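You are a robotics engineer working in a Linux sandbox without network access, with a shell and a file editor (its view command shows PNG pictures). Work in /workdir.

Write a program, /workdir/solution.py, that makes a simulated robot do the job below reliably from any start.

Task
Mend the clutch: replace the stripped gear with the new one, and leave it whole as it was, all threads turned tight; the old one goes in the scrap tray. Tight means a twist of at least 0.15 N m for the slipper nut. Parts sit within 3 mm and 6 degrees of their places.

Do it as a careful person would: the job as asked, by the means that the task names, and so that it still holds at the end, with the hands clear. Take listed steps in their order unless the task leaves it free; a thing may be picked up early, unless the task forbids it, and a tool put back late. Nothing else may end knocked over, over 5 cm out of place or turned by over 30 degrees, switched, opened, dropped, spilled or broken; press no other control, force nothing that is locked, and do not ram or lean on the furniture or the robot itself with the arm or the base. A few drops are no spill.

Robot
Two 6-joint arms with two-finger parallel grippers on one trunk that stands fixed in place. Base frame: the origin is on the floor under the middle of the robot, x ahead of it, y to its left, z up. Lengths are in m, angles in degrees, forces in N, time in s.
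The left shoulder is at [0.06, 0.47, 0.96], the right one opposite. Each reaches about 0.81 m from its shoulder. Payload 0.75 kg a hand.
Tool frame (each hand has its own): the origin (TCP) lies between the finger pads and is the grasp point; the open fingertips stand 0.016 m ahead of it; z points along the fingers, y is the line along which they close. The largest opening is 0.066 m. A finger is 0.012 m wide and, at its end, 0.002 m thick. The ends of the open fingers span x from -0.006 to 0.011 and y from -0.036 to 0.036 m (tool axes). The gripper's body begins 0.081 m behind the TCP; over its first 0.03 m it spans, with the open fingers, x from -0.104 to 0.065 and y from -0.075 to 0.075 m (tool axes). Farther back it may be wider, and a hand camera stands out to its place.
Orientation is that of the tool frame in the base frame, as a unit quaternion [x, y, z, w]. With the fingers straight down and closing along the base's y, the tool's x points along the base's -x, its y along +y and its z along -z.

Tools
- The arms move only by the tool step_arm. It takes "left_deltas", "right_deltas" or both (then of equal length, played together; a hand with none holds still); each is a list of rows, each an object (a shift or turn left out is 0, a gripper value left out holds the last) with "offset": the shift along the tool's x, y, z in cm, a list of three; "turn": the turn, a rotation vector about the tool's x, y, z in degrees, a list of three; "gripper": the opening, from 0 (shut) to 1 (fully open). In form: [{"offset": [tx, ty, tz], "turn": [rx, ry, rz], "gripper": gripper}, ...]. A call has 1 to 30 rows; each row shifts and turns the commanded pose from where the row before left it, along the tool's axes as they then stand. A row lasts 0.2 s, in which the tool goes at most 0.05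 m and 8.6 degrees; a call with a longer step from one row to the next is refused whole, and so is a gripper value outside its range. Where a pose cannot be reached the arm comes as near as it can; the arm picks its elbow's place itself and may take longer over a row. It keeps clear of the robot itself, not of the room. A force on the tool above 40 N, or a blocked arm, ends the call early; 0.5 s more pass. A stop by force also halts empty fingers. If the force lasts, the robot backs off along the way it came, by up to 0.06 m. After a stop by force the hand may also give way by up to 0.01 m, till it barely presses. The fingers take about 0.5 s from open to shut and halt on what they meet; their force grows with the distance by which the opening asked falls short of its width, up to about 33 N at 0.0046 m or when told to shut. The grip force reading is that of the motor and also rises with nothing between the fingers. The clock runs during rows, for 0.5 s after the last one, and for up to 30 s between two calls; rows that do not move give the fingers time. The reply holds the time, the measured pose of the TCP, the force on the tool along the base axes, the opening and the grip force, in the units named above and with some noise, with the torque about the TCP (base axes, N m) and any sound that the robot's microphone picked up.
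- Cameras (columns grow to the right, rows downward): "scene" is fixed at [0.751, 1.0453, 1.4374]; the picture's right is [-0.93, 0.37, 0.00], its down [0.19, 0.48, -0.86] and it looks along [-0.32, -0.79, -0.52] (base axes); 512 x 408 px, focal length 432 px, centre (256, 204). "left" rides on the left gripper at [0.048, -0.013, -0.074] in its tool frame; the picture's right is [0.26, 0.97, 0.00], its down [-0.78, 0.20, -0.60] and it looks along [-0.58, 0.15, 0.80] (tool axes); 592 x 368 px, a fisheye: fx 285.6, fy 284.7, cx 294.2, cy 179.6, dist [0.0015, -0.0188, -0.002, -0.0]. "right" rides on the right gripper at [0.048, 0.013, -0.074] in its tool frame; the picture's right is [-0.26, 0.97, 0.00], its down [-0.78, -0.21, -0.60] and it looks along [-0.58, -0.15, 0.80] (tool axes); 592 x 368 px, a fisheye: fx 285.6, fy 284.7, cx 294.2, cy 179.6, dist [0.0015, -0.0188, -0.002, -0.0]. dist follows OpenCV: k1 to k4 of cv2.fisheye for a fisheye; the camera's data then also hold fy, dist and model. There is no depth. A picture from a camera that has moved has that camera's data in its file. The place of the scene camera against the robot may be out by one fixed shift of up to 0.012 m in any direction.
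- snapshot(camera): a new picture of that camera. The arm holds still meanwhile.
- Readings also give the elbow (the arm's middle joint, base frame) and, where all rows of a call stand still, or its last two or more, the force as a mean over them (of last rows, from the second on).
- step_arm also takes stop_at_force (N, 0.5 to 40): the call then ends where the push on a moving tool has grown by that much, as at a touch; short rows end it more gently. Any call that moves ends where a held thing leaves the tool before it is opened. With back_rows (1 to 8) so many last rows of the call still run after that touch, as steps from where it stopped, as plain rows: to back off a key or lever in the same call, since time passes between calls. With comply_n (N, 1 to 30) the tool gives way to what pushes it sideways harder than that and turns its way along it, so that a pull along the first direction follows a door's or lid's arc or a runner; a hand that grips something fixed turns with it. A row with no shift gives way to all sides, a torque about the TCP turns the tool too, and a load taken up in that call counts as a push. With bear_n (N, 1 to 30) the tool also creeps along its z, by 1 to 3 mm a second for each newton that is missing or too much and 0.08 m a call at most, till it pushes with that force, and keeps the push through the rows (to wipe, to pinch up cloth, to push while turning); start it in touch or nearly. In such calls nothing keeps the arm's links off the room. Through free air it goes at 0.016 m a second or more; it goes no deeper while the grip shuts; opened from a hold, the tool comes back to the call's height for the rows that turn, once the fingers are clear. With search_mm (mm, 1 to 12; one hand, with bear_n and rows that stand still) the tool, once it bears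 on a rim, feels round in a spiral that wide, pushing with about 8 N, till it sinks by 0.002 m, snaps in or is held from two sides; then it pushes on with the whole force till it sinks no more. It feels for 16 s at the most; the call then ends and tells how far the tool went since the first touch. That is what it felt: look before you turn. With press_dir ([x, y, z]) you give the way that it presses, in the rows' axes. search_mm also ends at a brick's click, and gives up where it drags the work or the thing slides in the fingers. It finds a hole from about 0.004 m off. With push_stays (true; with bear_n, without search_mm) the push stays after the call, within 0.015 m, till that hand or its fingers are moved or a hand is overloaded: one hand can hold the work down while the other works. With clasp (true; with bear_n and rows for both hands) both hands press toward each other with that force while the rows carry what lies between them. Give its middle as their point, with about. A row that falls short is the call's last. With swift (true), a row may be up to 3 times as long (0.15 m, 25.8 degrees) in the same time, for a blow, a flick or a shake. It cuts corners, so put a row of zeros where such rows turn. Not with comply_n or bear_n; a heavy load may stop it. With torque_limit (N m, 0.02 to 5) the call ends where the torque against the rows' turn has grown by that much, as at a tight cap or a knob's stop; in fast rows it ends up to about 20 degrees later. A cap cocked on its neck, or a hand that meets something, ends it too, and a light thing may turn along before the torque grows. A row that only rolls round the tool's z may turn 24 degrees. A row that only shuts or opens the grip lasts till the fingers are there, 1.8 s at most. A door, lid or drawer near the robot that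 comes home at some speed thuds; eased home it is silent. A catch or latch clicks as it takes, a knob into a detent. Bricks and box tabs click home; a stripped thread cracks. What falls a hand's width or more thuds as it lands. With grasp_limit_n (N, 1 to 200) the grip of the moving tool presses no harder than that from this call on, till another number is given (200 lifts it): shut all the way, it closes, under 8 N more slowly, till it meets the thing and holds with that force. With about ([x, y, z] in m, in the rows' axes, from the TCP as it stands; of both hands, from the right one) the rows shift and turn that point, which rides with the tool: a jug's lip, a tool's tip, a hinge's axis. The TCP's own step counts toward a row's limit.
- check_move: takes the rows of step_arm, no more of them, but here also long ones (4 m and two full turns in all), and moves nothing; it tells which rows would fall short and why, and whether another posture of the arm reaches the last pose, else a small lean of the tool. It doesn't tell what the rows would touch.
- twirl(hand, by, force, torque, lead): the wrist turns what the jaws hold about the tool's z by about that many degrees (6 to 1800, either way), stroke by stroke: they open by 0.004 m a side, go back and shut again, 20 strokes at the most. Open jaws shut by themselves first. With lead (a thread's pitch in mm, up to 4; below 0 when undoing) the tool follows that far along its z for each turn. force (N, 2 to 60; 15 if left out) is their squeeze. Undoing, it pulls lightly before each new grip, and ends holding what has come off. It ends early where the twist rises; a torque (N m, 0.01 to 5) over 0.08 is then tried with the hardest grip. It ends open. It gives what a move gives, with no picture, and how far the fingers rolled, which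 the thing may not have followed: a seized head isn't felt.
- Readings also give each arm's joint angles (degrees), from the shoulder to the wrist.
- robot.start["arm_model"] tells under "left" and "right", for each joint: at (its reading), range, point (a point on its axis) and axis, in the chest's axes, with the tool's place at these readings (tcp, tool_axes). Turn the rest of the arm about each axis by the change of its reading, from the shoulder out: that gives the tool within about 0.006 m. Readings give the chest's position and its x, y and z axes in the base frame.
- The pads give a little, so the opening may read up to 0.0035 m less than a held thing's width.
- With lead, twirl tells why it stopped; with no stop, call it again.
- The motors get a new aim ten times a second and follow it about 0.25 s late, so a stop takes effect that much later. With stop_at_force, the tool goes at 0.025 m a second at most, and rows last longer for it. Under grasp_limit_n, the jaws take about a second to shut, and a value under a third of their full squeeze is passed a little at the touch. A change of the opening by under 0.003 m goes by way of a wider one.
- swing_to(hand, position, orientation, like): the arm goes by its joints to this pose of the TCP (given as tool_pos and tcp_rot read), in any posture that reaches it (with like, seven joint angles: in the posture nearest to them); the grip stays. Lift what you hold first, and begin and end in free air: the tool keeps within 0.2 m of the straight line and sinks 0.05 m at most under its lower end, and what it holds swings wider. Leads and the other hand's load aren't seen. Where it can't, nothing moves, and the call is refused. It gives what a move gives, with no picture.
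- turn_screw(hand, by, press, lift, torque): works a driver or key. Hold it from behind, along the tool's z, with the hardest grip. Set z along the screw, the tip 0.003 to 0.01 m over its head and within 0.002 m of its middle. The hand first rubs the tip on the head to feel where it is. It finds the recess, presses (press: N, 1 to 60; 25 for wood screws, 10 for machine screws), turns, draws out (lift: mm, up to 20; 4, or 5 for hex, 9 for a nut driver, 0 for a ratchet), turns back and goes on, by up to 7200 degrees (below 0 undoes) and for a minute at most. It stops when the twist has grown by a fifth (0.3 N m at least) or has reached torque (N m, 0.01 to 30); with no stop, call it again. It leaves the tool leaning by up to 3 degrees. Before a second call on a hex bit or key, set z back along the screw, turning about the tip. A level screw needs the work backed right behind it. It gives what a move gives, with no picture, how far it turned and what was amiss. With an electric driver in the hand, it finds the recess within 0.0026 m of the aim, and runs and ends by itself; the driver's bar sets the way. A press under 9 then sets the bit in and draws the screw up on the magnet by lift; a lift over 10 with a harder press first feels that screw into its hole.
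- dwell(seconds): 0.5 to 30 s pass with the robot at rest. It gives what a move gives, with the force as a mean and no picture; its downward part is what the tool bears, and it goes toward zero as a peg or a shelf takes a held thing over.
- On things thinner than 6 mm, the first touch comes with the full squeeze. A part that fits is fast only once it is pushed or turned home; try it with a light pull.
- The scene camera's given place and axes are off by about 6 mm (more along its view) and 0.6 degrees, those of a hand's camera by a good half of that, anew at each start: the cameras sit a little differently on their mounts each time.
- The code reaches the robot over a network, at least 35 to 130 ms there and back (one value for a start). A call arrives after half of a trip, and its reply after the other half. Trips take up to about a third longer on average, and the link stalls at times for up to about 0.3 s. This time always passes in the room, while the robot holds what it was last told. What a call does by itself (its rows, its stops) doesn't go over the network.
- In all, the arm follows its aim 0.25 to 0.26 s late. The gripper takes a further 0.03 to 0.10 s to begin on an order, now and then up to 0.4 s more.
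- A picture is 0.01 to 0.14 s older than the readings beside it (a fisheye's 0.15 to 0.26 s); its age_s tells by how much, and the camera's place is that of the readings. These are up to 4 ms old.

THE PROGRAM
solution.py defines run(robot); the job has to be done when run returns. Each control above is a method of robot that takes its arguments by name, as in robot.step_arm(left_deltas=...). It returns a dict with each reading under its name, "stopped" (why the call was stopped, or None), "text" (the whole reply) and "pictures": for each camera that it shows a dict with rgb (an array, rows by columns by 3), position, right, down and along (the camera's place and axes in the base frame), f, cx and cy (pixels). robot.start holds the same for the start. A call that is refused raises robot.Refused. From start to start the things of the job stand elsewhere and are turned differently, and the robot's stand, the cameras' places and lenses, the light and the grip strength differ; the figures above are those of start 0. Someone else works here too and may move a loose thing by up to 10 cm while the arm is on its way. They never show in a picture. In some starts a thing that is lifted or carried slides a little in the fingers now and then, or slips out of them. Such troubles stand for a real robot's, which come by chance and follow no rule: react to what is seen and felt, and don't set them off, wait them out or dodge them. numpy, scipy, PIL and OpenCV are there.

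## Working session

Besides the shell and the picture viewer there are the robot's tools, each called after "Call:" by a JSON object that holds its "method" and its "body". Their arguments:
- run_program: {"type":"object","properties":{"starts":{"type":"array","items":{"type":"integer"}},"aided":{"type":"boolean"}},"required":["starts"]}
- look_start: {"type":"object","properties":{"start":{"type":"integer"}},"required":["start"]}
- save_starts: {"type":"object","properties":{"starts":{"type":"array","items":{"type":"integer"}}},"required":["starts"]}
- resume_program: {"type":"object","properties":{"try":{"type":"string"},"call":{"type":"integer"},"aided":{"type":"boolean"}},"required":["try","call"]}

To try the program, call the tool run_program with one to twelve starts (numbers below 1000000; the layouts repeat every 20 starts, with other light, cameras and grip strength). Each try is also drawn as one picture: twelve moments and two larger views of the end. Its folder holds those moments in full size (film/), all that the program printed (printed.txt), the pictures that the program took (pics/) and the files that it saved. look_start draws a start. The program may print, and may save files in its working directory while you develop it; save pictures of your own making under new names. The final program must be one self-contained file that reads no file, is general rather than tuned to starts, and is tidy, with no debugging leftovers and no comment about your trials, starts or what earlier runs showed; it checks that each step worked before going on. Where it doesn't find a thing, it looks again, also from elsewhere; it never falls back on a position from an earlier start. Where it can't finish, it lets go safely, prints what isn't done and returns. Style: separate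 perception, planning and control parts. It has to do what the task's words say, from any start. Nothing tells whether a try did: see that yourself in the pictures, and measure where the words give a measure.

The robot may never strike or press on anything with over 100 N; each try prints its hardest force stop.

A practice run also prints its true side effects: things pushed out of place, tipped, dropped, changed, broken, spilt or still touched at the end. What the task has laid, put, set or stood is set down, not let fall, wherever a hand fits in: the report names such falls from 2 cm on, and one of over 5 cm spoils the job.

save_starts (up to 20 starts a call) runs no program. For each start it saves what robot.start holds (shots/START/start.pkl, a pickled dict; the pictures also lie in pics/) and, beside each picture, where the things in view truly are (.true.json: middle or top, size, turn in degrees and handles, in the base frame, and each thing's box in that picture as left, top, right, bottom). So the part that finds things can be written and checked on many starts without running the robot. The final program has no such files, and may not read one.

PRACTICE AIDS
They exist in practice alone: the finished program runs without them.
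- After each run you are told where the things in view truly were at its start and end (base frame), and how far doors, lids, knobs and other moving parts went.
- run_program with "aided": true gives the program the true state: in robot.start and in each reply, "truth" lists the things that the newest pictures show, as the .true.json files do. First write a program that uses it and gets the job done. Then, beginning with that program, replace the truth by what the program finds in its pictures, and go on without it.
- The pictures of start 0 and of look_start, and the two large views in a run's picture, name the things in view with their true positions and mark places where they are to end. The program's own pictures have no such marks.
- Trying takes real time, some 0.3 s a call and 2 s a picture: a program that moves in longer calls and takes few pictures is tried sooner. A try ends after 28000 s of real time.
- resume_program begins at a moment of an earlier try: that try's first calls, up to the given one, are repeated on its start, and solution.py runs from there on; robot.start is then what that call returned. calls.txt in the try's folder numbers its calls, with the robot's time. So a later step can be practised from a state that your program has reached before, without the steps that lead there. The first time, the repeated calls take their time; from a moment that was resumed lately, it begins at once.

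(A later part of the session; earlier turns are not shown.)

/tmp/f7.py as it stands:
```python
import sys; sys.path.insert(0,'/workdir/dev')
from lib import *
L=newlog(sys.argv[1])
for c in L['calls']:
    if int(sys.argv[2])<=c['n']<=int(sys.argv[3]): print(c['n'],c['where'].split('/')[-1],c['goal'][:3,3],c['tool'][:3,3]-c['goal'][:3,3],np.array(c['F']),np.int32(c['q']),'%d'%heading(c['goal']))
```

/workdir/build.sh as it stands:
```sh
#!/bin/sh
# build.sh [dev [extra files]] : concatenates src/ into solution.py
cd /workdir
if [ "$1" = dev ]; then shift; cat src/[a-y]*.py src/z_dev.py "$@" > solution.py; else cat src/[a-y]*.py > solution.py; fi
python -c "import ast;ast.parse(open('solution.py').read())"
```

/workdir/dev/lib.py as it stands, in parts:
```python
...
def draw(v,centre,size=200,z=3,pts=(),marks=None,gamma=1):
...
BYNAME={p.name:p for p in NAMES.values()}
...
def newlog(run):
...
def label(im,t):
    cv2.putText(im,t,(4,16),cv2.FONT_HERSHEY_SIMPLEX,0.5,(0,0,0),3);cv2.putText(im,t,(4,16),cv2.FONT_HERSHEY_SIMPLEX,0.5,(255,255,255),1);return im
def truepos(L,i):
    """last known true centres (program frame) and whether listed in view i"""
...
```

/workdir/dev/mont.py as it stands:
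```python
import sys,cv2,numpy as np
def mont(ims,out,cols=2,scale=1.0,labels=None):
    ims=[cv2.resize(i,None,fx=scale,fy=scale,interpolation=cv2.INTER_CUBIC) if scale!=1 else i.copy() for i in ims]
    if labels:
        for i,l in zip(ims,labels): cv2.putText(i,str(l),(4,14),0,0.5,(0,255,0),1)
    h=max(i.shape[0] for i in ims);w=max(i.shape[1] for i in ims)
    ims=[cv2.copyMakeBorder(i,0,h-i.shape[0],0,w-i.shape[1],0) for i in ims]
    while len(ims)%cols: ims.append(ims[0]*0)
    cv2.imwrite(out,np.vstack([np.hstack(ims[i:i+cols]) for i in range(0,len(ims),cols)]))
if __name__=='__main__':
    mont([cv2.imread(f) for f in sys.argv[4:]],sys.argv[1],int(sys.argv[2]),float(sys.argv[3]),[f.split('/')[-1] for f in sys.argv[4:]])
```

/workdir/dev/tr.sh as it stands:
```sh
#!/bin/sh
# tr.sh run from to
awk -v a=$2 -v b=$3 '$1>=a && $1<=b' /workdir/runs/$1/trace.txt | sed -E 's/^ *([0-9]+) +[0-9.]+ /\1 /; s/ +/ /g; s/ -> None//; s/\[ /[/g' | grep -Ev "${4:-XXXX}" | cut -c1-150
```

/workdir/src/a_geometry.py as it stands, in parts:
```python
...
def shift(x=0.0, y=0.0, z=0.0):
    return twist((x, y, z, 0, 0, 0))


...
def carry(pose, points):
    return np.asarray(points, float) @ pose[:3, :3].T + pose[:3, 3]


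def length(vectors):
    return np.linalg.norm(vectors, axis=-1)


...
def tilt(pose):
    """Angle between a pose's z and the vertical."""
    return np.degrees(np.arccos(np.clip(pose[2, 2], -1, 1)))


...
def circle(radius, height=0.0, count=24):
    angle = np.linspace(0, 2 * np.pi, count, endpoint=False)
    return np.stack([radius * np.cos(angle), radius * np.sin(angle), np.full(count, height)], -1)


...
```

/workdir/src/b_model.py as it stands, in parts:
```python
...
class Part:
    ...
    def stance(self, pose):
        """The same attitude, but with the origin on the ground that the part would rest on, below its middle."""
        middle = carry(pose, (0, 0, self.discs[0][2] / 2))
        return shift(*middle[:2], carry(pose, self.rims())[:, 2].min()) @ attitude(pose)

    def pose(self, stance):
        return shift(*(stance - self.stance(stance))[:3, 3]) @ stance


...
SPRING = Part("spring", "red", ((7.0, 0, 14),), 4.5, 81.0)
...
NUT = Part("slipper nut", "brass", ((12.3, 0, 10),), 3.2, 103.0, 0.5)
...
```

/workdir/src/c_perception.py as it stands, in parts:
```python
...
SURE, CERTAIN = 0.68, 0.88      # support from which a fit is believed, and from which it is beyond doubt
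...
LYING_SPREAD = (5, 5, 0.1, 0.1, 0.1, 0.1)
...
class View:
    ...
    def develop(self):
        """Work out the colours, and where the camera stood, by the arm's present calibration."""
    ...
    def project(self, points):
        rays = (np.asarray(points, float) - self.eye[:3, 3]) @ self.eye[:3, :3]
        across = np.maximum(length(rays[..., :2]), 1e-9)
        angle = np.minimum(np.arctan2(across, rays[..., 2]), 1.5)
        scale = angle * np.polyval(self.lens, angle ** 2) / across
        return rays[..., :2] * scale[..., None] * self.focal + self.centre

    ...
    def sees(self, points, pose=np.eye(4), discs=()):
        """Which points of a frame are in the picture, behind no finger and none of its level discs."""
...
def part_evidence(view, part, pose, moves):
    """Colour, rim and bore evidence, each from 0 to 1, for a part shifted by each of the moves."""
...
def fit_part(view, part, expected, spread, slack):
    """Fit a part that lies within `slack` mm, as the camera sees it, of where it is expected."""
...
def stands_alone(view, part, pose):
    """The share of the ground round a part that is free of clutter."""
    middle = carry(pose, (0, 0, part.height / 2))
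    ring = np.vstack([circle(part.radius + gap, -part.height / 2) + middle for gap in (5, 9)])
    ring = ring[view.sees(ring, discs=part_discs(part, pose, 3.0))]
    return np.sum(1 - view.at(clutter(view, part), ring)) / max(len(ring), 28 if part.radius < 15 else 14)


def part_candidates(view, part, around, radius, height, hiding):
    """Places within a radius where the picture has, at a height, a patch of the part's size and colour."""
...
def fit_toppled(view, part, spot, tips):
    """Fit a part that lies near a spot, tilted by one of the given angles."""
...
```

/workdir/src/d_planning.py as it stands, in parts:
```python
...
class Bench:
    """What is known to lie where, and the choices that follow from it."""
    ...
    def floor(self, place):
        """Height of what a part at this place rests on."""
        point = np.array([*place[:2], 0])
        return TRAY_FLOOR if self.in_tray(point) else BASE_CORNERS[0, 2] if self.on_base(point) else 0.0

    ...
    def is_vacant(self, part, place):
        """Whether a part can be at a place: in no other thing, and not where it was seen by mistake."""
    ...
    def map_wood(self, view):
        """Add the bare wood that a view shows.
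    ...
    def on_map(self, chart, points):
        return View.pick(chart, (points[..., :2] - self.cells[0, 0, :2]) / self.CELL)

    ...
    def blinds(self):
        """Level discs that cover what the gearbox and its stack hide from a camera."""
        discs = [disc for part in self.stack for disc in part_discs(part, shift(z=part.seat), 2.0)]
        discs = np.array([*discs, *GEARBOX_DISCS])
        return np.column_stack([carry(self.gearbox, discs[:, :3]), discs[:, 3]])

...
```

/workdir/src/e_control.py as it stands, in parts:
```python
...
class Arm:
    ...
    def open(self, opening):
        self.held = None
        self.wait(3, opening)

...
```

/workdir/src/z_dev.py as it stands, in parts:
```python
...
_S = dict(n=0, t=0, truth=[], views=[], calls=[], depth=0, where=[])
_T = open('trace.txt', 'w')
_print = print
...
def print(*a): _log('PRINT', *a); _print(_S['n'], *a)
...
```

Call:
{"method": "run_program", "body": {"starts": [301,303,308,312,316], "aided": true}}

```text
start 301: the program ran to its end; ended at 882 s after 651 calls; force stops 0; side effects: none; picture: runs/039_start301/film.png
truly, at the start (base frame, m): new gear middle [0.387, 0.051, 0.854], turned 90.0 degrees; pressure plate middle [0.418, 0.16, 0.925], turned -90.0 degrees; slipper spring middle [0.418, 0.16, 0.938], turned -90.0 degrees; spring retainer middle [0.418, 0.16, 0.949], turned -90.0 degrees; slipper nut middle [0.418, 0.16, 0.958], turned -90.0 degrees; stripped gear middle [0.418, 0.16, 0.915], turned -90.0 degrees; scrap tray top [0.463, -0.088, 0.854], turned -56.0 degrees; steering wheel middle [0.616, 0.306, 1.002], turned to 0.0 degrees (shut 0.0, open 35.0); transmitter power switch middle [0.657, 0.367, 1.042], slid to 0.0 (shut 0.0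, open 0.008); steering trim knob middle [0.657, 0.318, 1.043], turned to -0.0 degrees (shut -90.0, open 90.0); gearbox middle [0.428, 0.16, 0.906], turned -90.0 degrees; scrap tray middle [0.463, -0.088, 0.86], turned -56.0 degrees; radio transmitter middle [0.66, 0.332, 0.966], turned -90.0 degrees; throttle trigger middle [0.66, 0.359, 0.951], turned to -0.0 degrees (shut 0.0, open 24.0); clutch leaflet middle [0.468, 0.64, 0.983], turned -90.0 degrees; yellow-ringed spare front wheel middle [0.61, 0.2, 0.867], turned -90.0 degrees
truly, at the end (base frame, m): new gear middle [0.387, 0.051, 0.854], turned 90.0 degrees; pressure plate middle [0.418, 0.303, 0.856], turned -154.0 degrees; slipper spring middle [0.491, 0.26, 0.857], turned -80.0 degrees; spring retainer middle [0.381, 0.265, 0.854], turned -29.0 degrees; slipper nut middle [0.529, 0.421, 0.863], turned 82.0 degrees; stripped gear middle [0.417, 0.16, 0.915], turned -90.0 degrees; scrap tray top [0.463, -0.088, 0.854], turned -56.0 degrees; steering wheel middle [0.616, 0.306, 1.002], turned to 0.0 degrees (shut 0.0, open 35.0); gearbox middle [0.427, 0.16, 0.906], turned -90.0 degrees; clutch leaflet middle [0.468, 0.64, 0.983], turned -90.0 degrees; transmitter power switch middle [0.657, 0.367, 1.042], slid to 0.0 (shut 0.0, open 0.008); steering trim knob middle [0.657, 0.318, 1.043], turned to -0.0 degrees (shut -90.0, open 90.0)
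truly, parts that move: steering wheel turns from 0 (shut) to 35 (open) degrees: 0 at the start, 0 to 0 on the way, 0 at the end; transmitter power switch slides from 0 (shut) to 8 (open) mm: 0 at the start, 0 to 0 on the way, 0 at the end; steering trim knob turns from -90 (shut) to 90 (open) degrees: -0 at the start, -0 to -0 on the way, -0 at the end; throttle trigger turns from 0 (shut) to 24 (open) degrees: -0 at the start, -0 to -0 on the way, -0 at the end; truing lever turns from 0 (shut) to 28 (open) degrees: -0 at the start, -0 to -0 on the way, -0 at the end; truer arbor turns from 0 (shut) to 360 (open) degrees: -0 at the start, -0 to -0 on the way, -0 at the end; truer switch slides from 0 (shut) to 12 (open) mm: 0 at the start, 0 to 0 on the way, 0 at the end
241 Setback: no hand has a way to put the slipper nut on the bench.
241 slipper nut [90] True [90]
302 topple: the spring retainer has left the fingers
310 spring retainer [0] True [0]
484 spring [90] True [180]
589 pressure plate [180] True [0]
648 pressure plate [180] True [0]

start 303: the program ran to its end; ended at 1190 s after 872 calls; force stops 0; side effects: none; picture: runs/039_start303/film.png
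truly, at the start (base frame, m): new gear middle [0.452, -0.084, 0.854], turned -144.0 degrees; pressure plate middle [0.368, 0.11, 0.925], turned -90.0 degrees; slipper spring middle [0.368, 0.11, 0.938], turned -90.0 degrees; spring retainer middle [0.368, 0.11, 0.949], turned -90.0 degrees; slipper nut middle [0.368, 0.11, 0.958], turned -90.0 degrees; stripped gear middle [0.368, 0.11, 0.915], turned -90.0 degrees; scrap tray top [0.324, -0.151, 0.854], turned -92.0 degrees; steering wheel middle [0.566, 0.256, 1.002], turned to 0.0 degrees (shut 0.0, open 35.0); scrap tray middle [0.324, -0.151, 0.86], turned -92.0 degrees; gearbox middle [0.378, 0.11, 0.906], turned -90.0 degrees; steering trim knob middle [0.607, 0.268, 1.043], turned to -0.0 degrees (shut -90.0, open 90.0); transmitter power switch middle [0.607, 0.317, 1.042], slid to 0.0 (shut 0.0, open 0.008); radio transmitter middle [0.61, 0.282, 0.966], turned -90.0 degrees; throttle trigger middle [0.61, 0.309, 0.951], turned to -0.0 degrees (shut 0.0, open 24.0); clutch leaflet middle [0.387, 0.512, 0.983], turned -92.0 degrees; yellow-ringed spare front wheel middle [0.56, 0.15, 0.867], turned -90.0 degrees
truly, at the end (base frame, m): new gear middle [0.452, -0.084, 0.854], turned -144.0 degrees; pressure plate middle [0.402, 0.003, 0.856], turned -147.0 degrees; slipper nut middle [0.482, 0.167, 0.855], turned -111.0 degrees; stripped gear middle [0.368, 0.11, 0.915], turned -90.0 degrees; scrap tray top [0.324, -0.151, 0.854], turned -92.0 degrees; clutch leaflet middle [0.385, 0.513, 0.983], turned -92.0 degrees; steering wheel middle [0.566, 0.256, 1.002], turned to 0.0 degrees (shut 0.0, open 35.0); transmitter power switch middle [0.607, 0.317, 1.042], slid to 0.0 (shut 0.0, open 0.008);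 scrap tray middle [0.324, -0.151, 0.86], turned -92.0 degrees; gearbox middle [0.378, 0.11, 0.906], turned -90.0 degrees; radio transmitter middle [0.61, 0.282, 0.966], turned -90.0 degrees
truly, parts that move: steering wheel turns from 0 (shut) to 35 (open) degrees: 0 at the start, 0 to 0 on the way, 0 at the end; steering trim knob turns from -90 (shut) to 90 (open) degrees: -0 at the start, -0 to -0 on the way, -0 at the end; transmitter power switch slides from 0 (shut) to 8 (open) mm: 0 at the start, 0 to 0 on the way, 0 at the end; throttle trigger turns from 0 (shut) to 24 (open) degrees: -0 at the start, -0 to -0 on the way, -0 at the end; truing lever turns from 0 (shut) to 28 (open) degrees: -0 at the start, -0 to -0 on the way, -0 at the end; truer arbor turns from 0 (shut) to 360 (open) degrees: -0 at the start, -0 to -0 on the way, -0 at the end; truer switch slides from 0 (shut) to 12 (open) mm: 0 at the start, 0 to 0 on the way, 0 at the end
159 topple: the left arm stopped: stopped in row 7 (left hand): the arm was blocked (forearm on something outside); the commanded pose is now the measured one
159 slipper nut [0] True [0]
227 topple: the fingers closed to 0 mm, which is not the spring retainer's width
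227 spring retainer [0] True [0]
412 Setback: the spring is not found in one place twice.
507 Setback: no hand has a way to take the toppled spring.
507 Setback: no hand has a way to take the toppled spring.
507 Setback: no hand has a way to take the toppled spring.
507 Setback: no hand has a way to take the toppled spring.
507 Setback: no hand has a way to take the toppled spring.
507 Setback: no hand has a way to take the toppled spring.
507 Setback: no hand has a way to take the toppled spring.
507 spring [90] False []
555 Setback: the left hand stays 7.6 mm off its goal.
632 Setback: the left hand stays 10.0 mm off its goal.
642 Setback: the left hand stays 10.7 mm off its goal.
653 Setback: the left hand stays 10.7 mm off its goal.
664 Setback: the left hand stays 9.6 mm off its goal.
673 Setback: the left hand stays 10.7 mm off its goal.
683 Setback: the left hand stays 9.9 mm off its goal.
694 Setback: the left hand stays 9.2 mm off its goal.
704 Setback: the left hand stays 10.0 mm off its goal.
704 pressure plate [180] False [180]
716 Setback: the left hand stays 10.1 mm off its goal.
727 Setback: the left hand stays 10.8 mm off its goal.
736 Setback: the left hand stays 10.2 mm off its goal.
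746 Setback: the left hand stays 10.8 mm off its goal.
754 Setback: the left hand stays 11.0 mm off its goal.
857 topple: the pressure plate has left the fingers
869 pressure plate [76] True [0]

start 308: the program ran to its end; ended at 1087 s after 777 calls; force stops 0; side effects: none; picture: runs/039_start308/film.png
truly, at the start (base frame, m): new gear middle [0.438, 0.015, 0.854], turned -136.0 degrees; pressure plate middle [0.318, 0.11, 0.925], turned -90.0 degrees; slipper spring middle [0.318, 0.11, 0.938], turned -90.0 degrees; spring retainer middle [0.318, 0.11, 0.949], turned -90.0 degrees; slipper nut middle [0.318, 0.11, 0.958], turned -90.0 degrees; stripped gear middle [0.318, 0.11, 0.915], turned -90.0 degrees; scrap tray top [0.415, -0.173, 0.854], turned -93.0 degrees; steering wheel middle [0.516, 0.256, 1.002], turned to 0.0 degrees (shut 0.0, open 35.0); gearbox middle [0.328, 0.11, 0.906], turned -90.0 degrees; steering trim knob middle [0.557, 0.268, 1.043], turned to -0.0 degrees (shut -90.0, open 90.0); scrap tray middle [0.415, -0.173, 0.86], turned -93.0 degrees; transmitter power switch middle [0.557, 0.317, 1.042], slid to 0.0 (shut 0.0, open 0.008); radio transmitter middle [0.56, 0.282, 0.966], turned -90.0 degrees; yellow-ringed spare front wheel middle [0.51, 0.15, 0.867], turned -90.0 degrees; truing lever middle [0.576, 0.003, 1.005], turned to -0.0 degrees (shut 0.0, open 28.0); throttle trigger middle [0.56, 0.309, 0.951], turned to -0.0 degrees (shut 0.0, open 24.0)
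truly, at the end (base frame, m): new gear middle [0.438, 0.015, 0.854], turned -136.0 degrees; pressure plate middle [0.261, -0.062, 0.856], turned -74.0 degrees; slipper spring middle [0.259, -0.016, 0.857], turned 97.0 degrees; spring retainer middle [0.339, 0.033, 0.854], turned -3.0 degrees; slipper nut middle [0.308, 0.004, 0.855], turned -60.0 degrees; stripped gear middle [0.319, 0.11, 0.915], turned -90.0 degrees; scrap tray top [0.415, -0.173, 0.854], turned -93.0 degrees; clutch leaflet middle [0.336, 0.506, 0.983], turned -95.0 degrees; steering wheel middle [0.516, 0.256, 1.002], turned to 0.0 degrees (shut 0.0, open 35.0); transmitter power switch middle [0.557, 0.317, 1.042], slid to 0.0 (shut 0.0, open 0.008); steering trim knob middle [0.557, 0.268, 1.043], turned to -0.0 degrees (shut -90.0, open 90.0); throttle trigger middle [0.56, 0.309, 0.951], turned to -0.0 degrees (shut 0.0, open 24.0); radio transmitter middle [0.56, 0.282, 0.966], turned -90.0 degrees; gearbox middle [0.328, 0.11, 0.906], turned -90.0 degrees; scrap tray middle [0.415, -0.173, 0.86], turned -93.0 degrees; sanding block middle [0.54, -0.215, 0.865], turned 0.0 degrees
truly, parts that move: steering wheel turns from 0 (shut) to 35 (open) degrees: 0 at the start, 0 to 0 on the way, 0 at the end; steering trim knob turns from -90 (shut) to 90 (open) degrees: -0 at the start, -0 to -0 on the way, -0 at the end; transmitter power switch slides from 0 (shut) to 8 (open) mm: 0 at the start, 0 to 0 on the way, 0 at the end; truing lever turns from 0 (shut) to 28 (open) degrees: -0 at the start, -0 to -0 on the way, -0 at the end; throttle trigger turns from 0 (shut) to 24 (open) degrees: -0 at the start, -0 to -0 on the way, -0 at the end; truer switch slides from 0 (shut) to 12 (open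) mm: 0 at the start, 0 to 0 on the way, 0 at the end; truer arbor turns from 0 (shut) to 360 (open) degrees: -0 at the start, -0 to -0 on the way, -0 at the end
290 Setback: the slipper nut is not found in one place twice.
290 Setback: no hand has a way to take the toppled slipper nut.
290 Setback: no hand has a way to take the toppled slipper nut.
290 Setback: no hand has a way to take the toppled slipper nut.
290 Setback: no hand has a way to take the toppled slipper nut.
290 Setback: no hand has a way to take the toppled slipper nut.
290 Setback: no hand has a way to take the toppled slipper nut.
290 Setback: no hand has a way to take the toppled slipper nut.
290 slipper nut [90] False [90]
356 topple: the left hand stays 16.2 mm off its goal
440 Setback: the fingers touched 10 mm from the height of the bench.
440 spring retainer [75] True [42]
618 spring [90] True [180]
686 topple: the pressure plate has left the fingers
701 pressure plate [0] True [0]
747 Setback: the fingers touched 5 mm from the height of the bench.
774 pressure plate [180] True [0]

start 312: the program ran to its end; ended at 1400 s after 999 calls; force stops 4, the hardest at 64 N; side effects: none; picture: runs/039_start312/film.png
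truly, at the start (base frame, m): new gear middle [0.473, 0.047, 0.854], turned 86.0 degrees; pressure plate middle [0.368, 0.16, 0.925], turned -90.0 degrees; slipper spring middle [0.368, 0.16, 0.938], turned -90.0 degrees; spring retainer middle [0.368, 0.16, 0.949], turned -90.0 degrees; slipper nut middle [0.368, 0.16, 0.958], turned -90.0 degrees; stripped gear middle [0.368, 0.16, 0.915], turned -90.0 degrees; scrap tray top [0.351, -0.029, 0.854], turned -62.0 degrees; steering wheel middle [0.566, 0.306, 1.002], turned to 0.0 degrees (shut 0.0, open 35.0); transmitter power switch middle [0.607, 0.367, 1.042], slid to 0.0 (shut 0.0, open 0.008); steering trim knob middle [0.607, 0.318, 1.043], turned to -0.0 degrees (shut -90.0, open 90.0); clutch leaflet middle [0.375, 0.593, 0.983], turned -91.0 degrees; throttle trigger middle [0.61, 0.359, 0.951], turned to -0.0 degrees (shut 0.0, open 24.0); radio transmitter middle [0.61, 0.332, 0.966], turned -90.0 degrees; gearbox middle [0.378, 0.16, 0.906], turned -90.0 degrees; yellow-ringed spare front wheel middle [0.56, 0.2, 0.867], turned -90.0 degrees; truing lever middle [0.626, 0.053, 1.005], turned to -0.0 degrees (shut 0.0, open 28.0)
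truly, at the end (base frame, m): new gear middle [0.473, 0.047, 0.854], turned 86.0 degrees; pressure plate middle [0.468, 0.28, 0.856], turned -151.0 degrees; spring retainer middle [0.486, 0.152, 0.854], turned 48.0 degrees; slipper nut middle [0.522, 0.165, 0.863], turned 23.0 degrees; stripped gear middle [0.368, 0.16, 0.915], turned -90.0 degrees; scrap tray top [0.351, -0.029, 0.854], turned -62.0 degrees; steering wheel middle [0.566, 0.306, 1.002], turned to 0.0 degrees (shut 0.0, open 35.0); clutch leaflet middle [0.375, 0.593, 0.983], turned -91.0 degrees; steering trim knob middle [0.607, 0.318, 1.043], turned to -0.0 degrees (shut -90.0, open 90.0); gearbox middle [0.378, 0.16, 0.906], turned -90.0 degrees; radio transmitter middle [0.61, 0.332, 0.966], turned -90.0 degrees
truly, parts that move: steering wheel turns from 0 (shut) to 35 (open) degrees: 0 at the start, 0 to 0 on the way, 0 at the end; transmitter power switch slides from 0 (shut) to 8 (open) mm: 0 at the start, 0 to 0 on the way, 0 at the end; steering trim knob turns from -90 (shut) to 90 (open) degrees: -0 at the start, -0 to -0 on the way, -0 at the end; throttle trigger turns from 0 (shut) to 24 (open) degrees: -0 at the start, -0 to -0 on the way, -0 at the end; truing lever turns from 0 (shut) to 28 (open) degrees: -0 at the start, -0 to -0 on the way, -0 at the end; truer arbor turns from 0 (shut) to 360 (open) degrees: -0 at the start, -0 to -0 on the way, -0 at the end; truer switch slides from 0 (shut) to 12 (open) mm: 0 at the start, 0 to 0 on the way, 0 at the end; top tool cabinet drawer slides from 0 (shut) to 375 (open) mm: 0 at the start, 0 to 0 on the way, -0 at the end
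288 Setback: the slipper nut is nowhere to be seen.
378 Setback: the slipper nut is not found in one place twice.
463 Setback: the slipper nut is nowhere to be seen.
465 Setback: the right arm stopped: stopped in row 11 (right hand): the force on the tool passed its limit at 45 N (the readings are from after the stop); the commanded pose is now the measured one.
503 Setback: the slipper nut is nowhere to be seen.
510 Setback: the right arm stopped: stopped in row 6 (right hand): the force on the tool passed its limit at 47 N (the readings are from after the stop); the commanded pose is now the measured one.
511 Setback: the right arm stopped: stopped in row 4 (right hand): the force on the tool passed its limit at 64 N (the readings are from after the stop); the commanded pose is now the measured one.
512 Setback: the right arm stopped: stopped in row 4 (right hand): the force on the tool passed its limit at 60 N (the readings are from after the stop); the commanded pose is now the measured one.
512 slipper nut [90] False [90]
689 spring retainer [90] True [0]
857 spring [90] True [0]
998 pressure plate [180] True [0]

start 316: the program ran to its end; ended at 1438 s after 1051 calls; force stops 0; side effects: slip spring is still touched; picture: runs/039_start316/film.png
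truly, at the start (base frame, m): new gear middle [0.393, -0.034, 0.854], turned 128.0 degrees; pressure plate middle [0.318, 0.16, 0.925], turned -90.0 degrees; slipper spring middle [0.318, 0.16, 0.938], turned -90.0 degrees; spring retainer middle [0.318, 0.16, 0.949], turned -90.0 degrees; slipper nut middle [0.318, 0.16, 0.958], turned -90.0 degrees; stripped gear middle [0.318, 0.16, 0.915], turned -90.0 degrees; scrap tray top [0.282, -0.06, 0.854], turned -82.0 degrees; steering wheel middle [0.516, 0.306, 1.002], turned to 0.0 degrees (shut 0.0, open 35.0); scrap tray middle [0.282, -0.06, 0.86], turned -82.0 degrees; steering trim knob middle [0.557, 0.318, 1.043], turned to -0.0 degrees (shut -90.0, open 90.0); gearbox middle [0.328, 0.16, 0.906], turned -90.0 degrees; transmitter power switch middle [0.557, 0.367, 1.042], slid to 0.0 (shut 0.0, open 0.008); radio transmitter middle [0.56, 0.332, 0.966], turned -90.0 degrees; throttle trigger middle [0.56, 0.359, 0.951], turned to -0.0 degrees (shut 0.0, open 24.0); yellow-ringed spare front wheel middle [0.51, 0.2, 0.867], turned -90.0 degrees; truing lever middle [0.576, 0.053, 1.005], turned to -0.0 degrees (shut 0.0, open 28.0)
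truly, at the end (base frame, m): new gear middle [0.393, -0.034, 0.854], turned 128.0 degrees; slipper spring middle [0.381, 0.325, 0.889], turned -122.0 degrees; spring retainer middle [0.434, 0.138, 0.854], turned 9.0 degrees; slipper nut middle [0.419, 0.229, 0.855], turned -101.0 degrees; steering wheel middle [0.516, 0.306, 1.002], turned to 0.0 degrees (shut 0.0, open 35.0); gearbox middle [0.328, 0.16, 0.906], turned -90.0 degrees; radio transmitter middle [0.56, 0.332, 0.966], turned -90.0 degrees; yellow-ringed spare front wheel middle [0.51, 0.2, 0.867], turned -90.0 degrees; throttle trigger middle [0.56, 0.359, 0.951], turned to -0.0 degrees (shut 0.0, open 24.0); steering trim knob middle [0.557, 0.318, 1.043], turned to -0.0 degrees (shut -90.0, open 90.0); transmitter power switch middle [0.557, 0.367, 1.042], slid to 0.0 (shut 0.0, open 0.008); red charging lead middle [0.573, 0.535, 0.853]; black charging lead middle [0.576, 0.542, 0.854]; charging lead plug middle [0.515, 0.627, 0.853], turned 0.0 degrees; white-ringed spare front wheel middle [0.7, 0.21, 0.867], turned -90.0 degrees; truing lever middle [0.576, 0.053, 1.005], turned to -0.0 degrees (shut 0.0, open 28.0)
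truly, parts that move: steering wheel turns from 0 (shut) to 35 (open) degrees: 0 at the start, 0 to 0 on the way, 0 at the end; steering trim knob turns from -90 (shut) to 90 (open) degrees: -0 at the start, -0 to -0 on the way, -0 at the end; transmitter power switch slides from 0 (shut) to 8 (open) mm: 0 at the start, 0 to 0 on the way, 0 at the end; throttle trigger turns from 0 (shut) to 24 (open) degrees: -0 at the start, -0 to -0 on the way, -0 at the end; truing lever turns from 0 (shut) to 28 (open) degrees: -0 at the start, -0 to -0 on the way, -0 at the end; truer arbor turns from 0 (shut) to 360 (open) degrees: -0 at the start, -0 to -0 on the way, -0 at the end; truer switch slides from 0 (shut) to 12 (open) mm: 0 at the start, 0 to 0 on the way, 0 at the end
261 slipper nut [90] True [180]
374 spring retainer [90] True [0]
741 Setback: the spring does not get on the bench.
1035 Setback: the spring does not get on the bench.
^^^^^^^^^^^^^^^^^
  File "solution.py", line 1163, in move
    travel, short = self.glide(goal, pace, pause, opening=opening)
                    ~~~~~~~~~~^^^^^^^^^^^^^^^^^^^^^^^^^^^^^^^^^^^^
  File "solution.py", line 1811, in _g
    try: return _glide(a, goal, *r, **k)
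                ~~~~~~^^^^^^^^^^^^^^^^^^
  File "solution.py", line 1154, in glide
    stopped = self.play(steps + [np.zeros(6)] * pause, opening)
  File "solution.py", line 1840, in _p2
    if _S['n'] > 1050: raise RuntimeError('call budget')
                       ^^^^^^^^^^^^^^^^^^^^^^^^^^^^^^^^^
RuntimeError: call budget
```

```bash
cd /workdir && ./build.sh; dev/tr.sh 039_start312 215 515 'take_stock|settle|track_gear|> search|> bring|sight_on' | cut -c1-120 | head -60; python /tmp/f7.py 039_start312 463 468;  python /tmp/f7.py 039_start312 503 514
```

```text
221 confirm slipper nut -> True [1] [575.04 -9.52 -0. ]
226 confirm slipper nut -> True [1] [576.6 -7.56 -0. ]
229 > calibrate right [364.72 162.04 0.24] (stripped gear,pressure plate,spring,spring retainer)
251 cal [-0.05 -0.82 -0.56 1.25 -3.63 -3.64] [0.47 -1.1 0.52] [382.26 166.63 11.45 1.3 -0.77 -0.08] [2.18 1.79 2.48 2.66
254 confirm slipper nut -> False [1] None
254 > locate slipper nut [568.79 -9.22 19.3 ]
260 confirm slipper nut -> False [1] None
281 confirm slipper nut -> True [1] [429.97 -244.19 0. ] t90 a-84
285 confirm slipper nut -> False [1] None
288 PRINT Setback: the slipper nut is nowhere to be seen.
288 > recover slipper nut
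294 > locate slipper nut [507.68 -9.73 162.74]
300 confirm slipper nut -> True [1] [496.74 160.31 0. ] t90 a108
300 > take_from_bench slipper nut on the bench
303 confirm slipper nut -> False [1] None
303 > locate slipper nut [495. 165.66 16.91]
311 confirm slipper nut -> True [1] [574.4 18.26 -0. ]
315 confirm slipper nut -> True [1] [570.29 4.48 0. ] t90 a-156
321 confirm slipper nut -> True [1] [576.44 6.05 -0. ]
326 confirm slipper nut -> False [1] None
326 > locate slipper nut [569.98 1.35 19.31]
337 confirm slipper nut -> True [1] [573.65 -21.72 0. ] t90 a156
341 confirm slipper nut -> False [1] None
351 confirm slipper nut -> False [1] None
356 confirm slipper nut -> True [1] [430.9 -248.38 0. ] t90 a-72
363 confirm slipper nut -> True [1] [409.4 -250.88 0. ] t90 a119
370 confirm slipper nut -> True [1] [406.9 -250.38 0. ] t90 a-59
373 confirm slipper nut -> True [1] [387.9 -245.38 0. ] t90 a-96
378 confirm slipper nut -> True [1] [374.4 -237.88 0. ] t90 a180
378 PRINT Setback: the slipper nut is not found in one place twice.
378 > take_from_bench slipper nut on the bench
383 confirm slipper nut -> False [1] None
383 > locate slipper nut [380.02 -237.88 16.91]
389 confirm slipper nut -> True [1] [442.07 -502.55 0. ] t90 a36
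393 confirm slipper nut -> True [1] [450.57 -469.05 0. ] t90 a168
397 confirm slipper nut -> True [1] [445.29 -462.46 -0. ]
400 confirm slipper nut -> False [1] None
400 > locate slipper nut [445.47 -462.46 19.52]
406 confirm slipper nut -> False [1] None
410 confirm slipper nut -> False [1] None
414 confirm slipper nut -> True [1] [452.33 -486.12 0. ] t90 a168
418 confirm slipper nut -> True [1] [455.83 -502.12 0. ] t90 a-12
424 confirm slipper nut -> True [1] [455.83 -494.62 0. ] t90 a0
427 confirm slipper nut -> False [1] None
427 > locate slipper nut [461.46 -494.62 16.91]
433 confirm slipper nut -> True [1] [455.56 -547.57 0. ] t90 a0
437 confirm slipper nut -> True [1] [453.06 -522.57 0. ] t90 a-12
441 confirm slipper nut -> True [1] [455.06 -533.57 0. ] t90 a-12
445 confirm slipper nut -> True [1] [452.56 -512.57 0. ] t90 a168
451 confirm slipper nut -> True [1] [454.56 -529.57 0. ] t90 a-12
455 confirm slipper nut -> True [1] [457.06 -525.07 0. ] t90 a168
459 confirm slipper nut -> True [1] [452.06 -535.57 0. ] t90 a-23
463 confirm slipper nut -> True [1] [456.56 -556.07 0. ] t90 a-23
463 PRINT Setback: the slipper nut is nowhere to be seen.
463 > take_from_bench slipper nut on the bench
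465 STOP stopped in row 11 (right hand): the force on the tool passed its limit at 45 N (the readings are from after the
465 PRINT Setback: the right arm stopped: stopped in row 11 (right hand): the force on the tool passed its limit at 45 N
465 > take_from_bench slipper nut on the bench
467 confirm slipper nut -> False [1] None
467 > locate slipper nut [461.7 -558.36 16.91]
464 take_from_bench [ 432.29 -552.45  283.18] [ 70.67 -12.81 -21.17] [-8.7  1.6 -2.7] [-15  33  34   8 124  18] 156
465 take_from_bench [ 461.7  -558.36   51.91] [11.76 -2.88 39.75] [-6.2  2.  -0.5] [-14  34  68   4 106  13] 156
466 take_from_bench [ 461.7  -558.36   51.91] [12.66 -3.75 37.83] [-3.9  0.2 35.2] [-14  34  68   4 105  13] 156
468 search [ 474.36 -562.11  124.74] [-1.85  1.33 -6.96] [ 0.3 -0.2 -3.6] [-14  33  64   4 111  13] 156
504 take_from_bench [ 437.42 -440.92  283.01] [ 72.68   4.7  -25.42] [-10.5  -0.3  -5.4] [  2  32  35   2 124   9] 180
505 take_from_bench [ 500.16 -435.23   51.91] [ 7.27 -4.17 37.32] [-25.7  -2.5  27.9] [  2  41  55   1 112   7] 180
507 take_from_bench [ 507.43 -439.4   124.23] [ 0.82  0.2  -8.99] [ 6.1  0.8 -1.4] [  2  42  48   1 119   7] 179
508 take_from_bench [ 508.25 -439.2   155.  ] [13.75  1.49 -8.99] [-12.2  -0.4  -3.2] [  2  44  38   1 124   7] 179
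509 take_from_bench [ 529.15 -428.85  155.  ] [  2.24  -1.95 -10.26] [12.8  0.5  2.2] [  4  35  53  -1 107  -3] -168
510 take_from_bench [ 529.15 -428.85   53.48] [-0.75 -3.01 58.57] [-6.3 -1.  -2. ] [ 4 31 65 -2 94 -2] -168
511 take_from_bench [ 529.15 -428.85   53.48] [-0.08 -2.91 58.21] [0.4 1.  2.2] [ 4 30 66 -1 93 -2] -168
512 take_from_bench [ 529.15 -428.85   53.48] [-0.17 -3.01 58.1 ] [1.8 0.3 2.7] [ 4 30 67 -1 92 -2] -168
513 take_from_shaft [ 528.98 -431.86  146.58] [ -1.55  -0.08 -10.94] [ 0.5  0.2 -3. ] [ 4 30 62 -1 98 -2] -168
514 take_from_shaft [ 482.62 -436.08  295.  ] [14.76  0.24 -7.6 ] [ 0.6 -0.3 -2.4] [  4  27  37  -2 122  -4] -168
```

```bash
cd /workdir && cat > dev/t_stray.py <<'EOF'
import sys; sys.path.insert(0,'/workdir/dev')
from lib import *
from multiprocessing import Pool
def job(a):
    run,part,lo,hi=a
    L=newlog(run); b=None; out=[]
    for i,r in enumerate(L['views']):
        if r['n']>hi: break
        if r['gearbox'] is None: continue
        if b is None:
            b=Bench(r['gearbox'],L['K']['left'],L['K']['right'])
            for j in range(i):
                if 'calibrate' in L['views'][j]['where']: v=L['view'](j,True); v.linkage.gains=r['gains']; v.develop(); b.map_wood(v)
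        if 'calibrate' in r['where']: continue
        b.gearbox,b.tray,b.stack=r['gearbox'],r['tray'],[BYNAME[n] for n in r['stack']]; b.loose={BYNAME[k]:q for k,q in r['loose'].items()}
        last=r['where'].split('/')[-1]; v=L['view'](i)
        if r['n']>=lo and not r['held'] and last in('search','confirm'):
            tp,listed=truepos(L,i)[part]
            near,rad=(b.loose[part][:2,3],25) if last=='confirm' else (v.eye[:2,3],280)
            for s in part_candidates(v,part,near,rad,0.75*part.discs[0][2],b.blinds()):
                s=np.append(s,b.floor(s)); f=fit_part(v,part,shift(*s),LYING_SPREAD,5+s[2]/2); up=f.support
                if f.support<CERTAIN:
                    sb=part_evidence(v,part,f.pose,np.zeros((1,3)))[0,2]>0.95
                    t=fit_toppled(v,part,s,[90]*(not sb)); f=t if t.support>f.support+0.05 else f
                st=part.stance(f.pose); d=length((st[:3,3]-tp)[:2])
                if (f.support>SURE and stands_alone(v,part,f.pose)>0.5 and b.is_vacant(part,st[:3,3])) or d<10:
                    im=label(draw(v,v.project(f.pose[:3,3]),60,2),'%s%.2f%s'%('T' if d<10 else 'F',f.support,' t' if tilt(st)>5 else ''))
                    out.append((run[-3:],r['n'],last,d<10,f.support,tilt(st)>5,stands_alone(v,part,f.pose),float(b.on_map(b.headroom,st[:3,3])),float(b.on_map(b.room,st[:3,3])),np.int32(st[:2,3]),part_evidence(v,part,f.pose,np.zeros((1,3)))[0],im))
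        if last in('search','set_down'): b.map_wood(v)
    return out
if __name__=='__main__':
    with Pool(2) as p: res=sum(p.map(job,[('039_start312',NUT,200,512),('039_start301',NUT,190,241),('039_start308',NUT,200,290),('039_start316',NUT,180,230)],1),[])
    pickle.dump(res,open('/tmp/stray.pkl','wb'))
    for r in res:
        if r[3] or r[0]=='301': print(*[('%.2f'%x if isinstance(x,float) else x) for x in r[:-1]])
    F=[r for r in res if not r[3]]; print(len(F))
    for k in (4,6,7,8): print(np.percentile([r[k] for r in F],[10,25,50,75,90,100]))
    mont([r[-1] for r in res if r[3]][:20]+[r[-1] for r in F if r[2]=='confirm'][:30],'/tmp/m.png',10)
EOF
time python dev/t_stray.py | cut -c1-110 | head -60
```

```text
312 215 search True 0.75 True 0.85714287 126.80 43.54 [495 160] [1.   0.65 0.58]
312 267 search True 0.91 True 1.0 109.16 39.48 [498 162] [1.   0.88 0.85]
312 288 search True 0.89 True 1.0 107.37 38.25 [498 164] [1.   0.84 0.91]
312 298 search True 0.82 True 0.89285713 109.39 46.69 [492 159] [1.   0.75 0.72]
312 300 confirm True 0.75 True 1.0 106.56 42.54 [496 160] [1.   0.64 0.78]
312 300 confirm True 0.64 True 1.0 112.06 50.77 [488 157] [1.   0.51 0.62]
312 303 confirm True 0.67 True 1.0 108.44 42.16 [495 162] [1.   0.54 0.95]
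312 307 search True 0.78 True 0.96428573 106.69 41.92 [496 161] [1.   0.72 0.5 ]
312 313 search True 0.87 True 0.9019679 108.06 42.53 [495 161] [1.   0.8  0.95]
312 318 search True 0.79 True 0.9997483 106.62 42.98 [496 160] [1.   0.74 0.41]
312 339 search True 0.89 True 1.0 106.58 39.54 [498 162] [1.   0.83 0.95]
312 366 search True 0.90 True 1.0 107.86 38.75 [498 164] [1.   0.84 0.94]
301 222 confirm True 0.86 True 1.0 134.77 95.59 [500 250] [1.   0.79 0.9 ]
301 225 confirm True 0.60 True 0.7854021 134.77 95.59 [500 250] [1.   0.47 0.54]
301 229 search True 0.81 False 1.0 135.77 97.34 [498 252] [1.   0.7  0.76]
301 231 search False 0.72 True 0.99738204 19.53 19.53 [613  15] [0.76 0.63 0.74]
301 234 confirm False 0.71 True 0.9887346 22.03 22.03 [611 -13] [0.94 0.6  0.81]
301 238 search True 0.93 True 0.9880765 133.08 93.53 [502 249] [1.   0.9  0.84]
301 238 search False 0.82 True 0.8469781 -11.27 -11.41 [379 457] [1.   0.73 0.97]
301 241 confirm False 0.68 False 0.98260707 23.91 23.91 [609  -4] [1.  0.4 0.8]
301 241 confirm False 0.68 False 0.97050256 24.69 24.69 [608 -36] [1.   0.43 0.75]
308 200 confirm True 0.96 True 1.0 209.06 125.94 [330  10] [1.   0.94 0.93]
308 203 confirm True 0.58 False 1.0 213.75 121.25 [326   9] [1.   0.31 0.65]
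308 203 confirm True 0.56 True 0.89285713 206.56 128.44 [333   9] [1.   0.43 0.49]
308 207 search True 0.93 True 1.0 209.38 125.62 [330  10] [1.   0.91 0.88]
316 182 confirm True 0.90 False 0.94806266 194.50 113.59 [318 278] [1.   0.74 0.97]
316 222 confirm True 0.76 True 0.96428573 133.95 64.50 [424 233] [1.   0.68 0.62]
316 225 confirm True 0.73 True 1.0 132.55 63.19 [426 233] [1.   0.67 0.81]
316 227 confirm True 0.80 True 0.8214286 133.20 63.56 [425 233] [1.   0.75 0.92]
316 229 confirm True 0.75 True 1.0 132.05 62.56 [426 233] [1.   0.68 0.77]
238
[0.7  0.73 0.77 0.81 0.84 0.9 ]
[0.77 0.86 0.96 1.   1.   1.  ]
[  0.     0.     0.    16.38  59.94 154.69]
[  0.     0.     0.    11.67  30.81 132.63]
real	1m20.199s
user	1m53.115s
sys	0m2.742s
```

View /tmp/m.png

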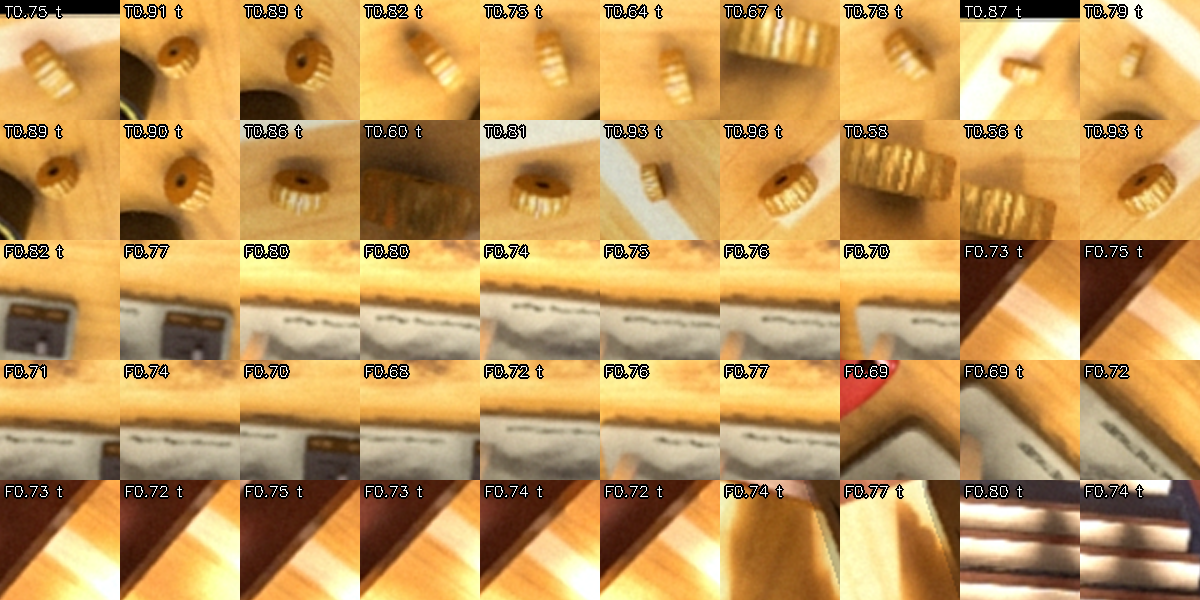

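```bash
cd /workdir && X='take_stock|settle|track_gear|> search|> bring|sight_on|> take|> set|held|feel'; dev/tr.sh 039_start316 440 600 "$X" | cut -c1-110 | head -22; echo; dev/tr.sh 039_start303 380 507 "$X" | cut -c1-110 | head -24; python /tmp/f7.py 039_start303 157 159;  python /tmp/f7.py 039_start303 634 638;  python /tmp/f7.py 039_start308 353 355; dev/tr.sh 039_start308 400 440 "$X" | cut -c1-110 | tail -8
```

```text
443 TRUTH v50 slipper spring [391. 334. 7.] tilt 90
443 confirm spring -> True [1] [396.32 337.99 0. ] t90 a59
446 TRUTH v51 slipper spring [357. 402. 8.] tilt 90
446 confirm spring -> False [1] None
446 > locate spring [393.07 332.35 19.13]
454 confirm spring -> True [1] [360.76 405.32 0. ] t90 a180
457 confirm spring -> True [1] [361.26 405.32 0. ] t90 a-72
462 confirm spring -> True [1] [361.76 405.32 0. ] t90 a108
474 seize spring left/45 [364.16 397.93 19.66] [4] [7.09 0. 16.98 -0.02 59.93 -0.26] o=13.8
479 TRUTH v56 slipper spring [389. 334. 144.] tilt 89
500 TRUTH v57 slipper spring [381. 323. 8.] tilt 90
500 confirm spring -> True [1] [387.32 326.49 0. ] t90 a48
503 confirm spring -> True [1] [385.82 327.99 0. ] t90 a-131
513 seize spring left/45 [390.18 332.82 20.48] [3] [8.29 0. 16.91 0.09 69.88 -0.11] o=13.8
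518 TRUTH v59 slipper spring [390. 334. 145.] tilt 90
535 TRUTH v60 slipper spring [390. 334. 8.] tilt 90
535 confirm spring -> True [1] [395.32 337.99 0. ] t90 a48
538 confirm spring -> True [1] [395.32 337.99 0. ] t90 a48
550 seize spring left/45 [390.97 333.15 20.37] [4] [8.37 0. 15.57 -0.46 69.89 -0.24] o=13.8
555 TRUTH v62 slipper spring [389. 336. 143.] tilt 91
571 TRUTH v63 slipper spring [390. 334. 8.] tilt 90
571 confirm spring -> True [1] [395.32 337.99 0. ] t90 a-131

394 TRUTH v40 slipper spring [377. 15. 8.] tilt 90
394 confirm spring -> True [1] [376.85 9.46 0. ] t90 a-84
397 confirm spring -> True [1] [376.85 8.46 0. ] t90 a-167
402 confirm spring -> True [1] [376.85 7.46 0. ] t90 a108
407 confirm spring -> True [1] [376.85 7.96 0. ] t90 a-156
412 confirm spring -> True [1] [378.35 6.46 0. ] t90 a108
412 PRINT Setback: the spring is not found in one place twice.
417 confirm spring -> True [1] [379.85 4.96 0. ] t90 a-156
434 seize spring left/45 [372.76 1.8 18.82] [3] [5.48 0. 18.24 0.2 59.69 0.06] o=13.7
439 TRUTH v46 slipper spring [382. 14. 152.] tilt 90
461 TRUTH v47 slipper spring [377. 15. 8.] tilt 90
461 confirm spring -> True [1] [376.85 8.96 0. ] t90 a12
464 confirm spring -> False [1] None
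464 > locate spring [369.25 7.34 18.11]
479 confirm spring -> True [1] [566.63 -163.69 0. ] t90 a48
483 confirm spring -> True [1] [565.63 -163.19 0. ] t90 a36
486 > calibrate right [369.82 104. -0.13] (stripped gear,pressure plate)
504 cal [-0. -0.09 -0.1 -1.25 1.14 -2.05] [4.19 -0.93 3.31] [368.77 108.58 4.99 0.84 -0.06 -0.61] [2.83 1.66 2
507 confirm spring -> True [1] [564.13 -159.19 0. ] t90 a-59
507 PRINT Setback: no hand has a way to take the toppled spring.
507 PRINT Setback: no hand has a way to take the toppled spring.
507 PRINT Setback: no hand has a way to take the toppled spring.
507 PRINT Setback: no hand has a way to take the toppled spring.
507 PRINT Setback: no hand has a way to take the toppled spring.
157 take_from_bench [484.64 159.22 155.  ] [-0.55 -0.75 -0.71] [-10.4   7.8  -2.9] [ 36  38  42  -1 101   2] 144
158 take_from_bench [488.22 169.87 155.  ] [ 0.98 -0.39 -0.28] [10.8 -4.7  1.1] [23 30 62 28 86 96] -108
159 take_from_bench [488.22 169.87  51.89] [ 7.83 -4.77 46.99] [-2.   0.   3.1] [23 30 73 30 72 87] -108
635 take_from_bench [357.73  -4.21  50.65] [ 1.72  0.36 -2.5 ] [  6.7 -14.2  -0.5] [ 64  48  47 -22  88 -80] 30
636 take_from_bench [357.73  -4.21  29.66] [0.97 0.53 1.93] [ 1.8 -1.9  2.8] [ 64  48  50 -22  84 -79] 30
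637 settle [357.73  -4.21  19.65] [ 1.47 -0.16 10.64] [-3.8  6.4  9.1] [ 65  48  50 -22  84 -79] 30
638 settle [357.73  -4.21  19.65] [ 1.57 -0.36 10.54] [-0.2 -1.7 13.8] [ 64  48  50 -22  84 -79] 30
353 settle [321.74   6.32  28.5 ] [-4.26 -7.81 13.59] [-2.5 -4.8 16. ] [ 75  29  93 -56  46  99] 168
354 settle [321.74   6.32  28.5 ] [-4.35 -7.71 13.48] [-2.3 -4.  17.3] [ 74  29  93 -56  46  99] 168
355 settle [321.74   6.32  28.5 ] [-3.96 -7.29 13.47] [-1.3 -1.4 19.5] [ 74  29  93 -56  46  99] 168
414 TRUTH v68 spring retainer [328. 0. 9.] tilt 42
414 TRUTH v68 slipper nut [308. 3. 5.] tilt 0
414 confirm spring retainer -> True [1] [330.48 4.58 0. ] t90 a-23
417 confirm spring retainer -> True [1] [330.41 4.87 0.03]
422 confirm spring retainer -> True [1] [331.67 3.95 0. ]
440 PRINT Setback: the fingers touched 10 mm from the height of the bench.
440 PRINT spring retainer [75] True [42]
```

```bash
cd /workdir && cat > dev/t_spr.py <<'EOF'
import sys; sys.path.insert(0,'/workdir/dev')
from lib import *
def cases():
    out=[]
    for p in sorted(glob.glob('/workdir/runs/0[1-3]*/log.pkl')):
        run=p.split('/')[-2]
        if run<'019' or run.startswith('036'): continue
        if 'spring' not in ''.join(l for l in open(p.replace('log.pkl','trace.txt')) if 'confirm' in l and 't90' in l): continue
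        try: L=newlog(run)
        except KeyError: continue
        k=0
        for i,r in enumerate(L['views']):
            t=[t for t in r['truth'] or [] if t['name']=='slipper spring' and abs(t['tilt']-90)<3 and t['centre'][2]<0.86]
            if t and not r['held'] and r['gearbox'] is not None and 'calibrate' not in r['where']:
                v=L['view'](i); tp=truepos(L,i)[SPRING][0]
                if v.sees(tp+circle(11)).all() and length(v.eye[:3,3]-tp)<330 and k<7:
                    k+=1; out.append((run,i,tp,t[0]))
    return out
if __name__=='__main__':
    C=cases(); pickle.dump(C,open('/tmp/spr.pkl','wb')); print(len(C),C[0][3]); ims=[]; LL={}
    for j,(run,i,tp,t) in enumerate(C):
        if run not in LL: LL={run:newlog(run)}
        v=LL[run]['view'](i); f=fit_toppled(v,SPRING,tp*(1,1,0),[90]); d=length(v.eye[:3,3]-tp)
        ims.append(label(draw(v,v.project(tp),60 if d<190 else 30,2 if d<190 else 4,carry(f.pose,[(0,0,-4),(0,0,-2),(0,0,16),(0,0,18)]),gamma=0.7),'%d %.2f'%(j,f.support)))
    mont(ims[:60],'/tmp/m.png',10)
EOF
time python dev/t_spr.py
```

```text
29 {'name': 'slipper spring', 'centre': [0.417, 0.122, 0.858], 'size': [0.014, 0.014, 0.014], 'yaw': 173.0, 'tilt': 90, 'foot_top_z': [0.849, 0.867]}
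real	0m10.904s
user	0m9.766s
sys	0m0.808s
```

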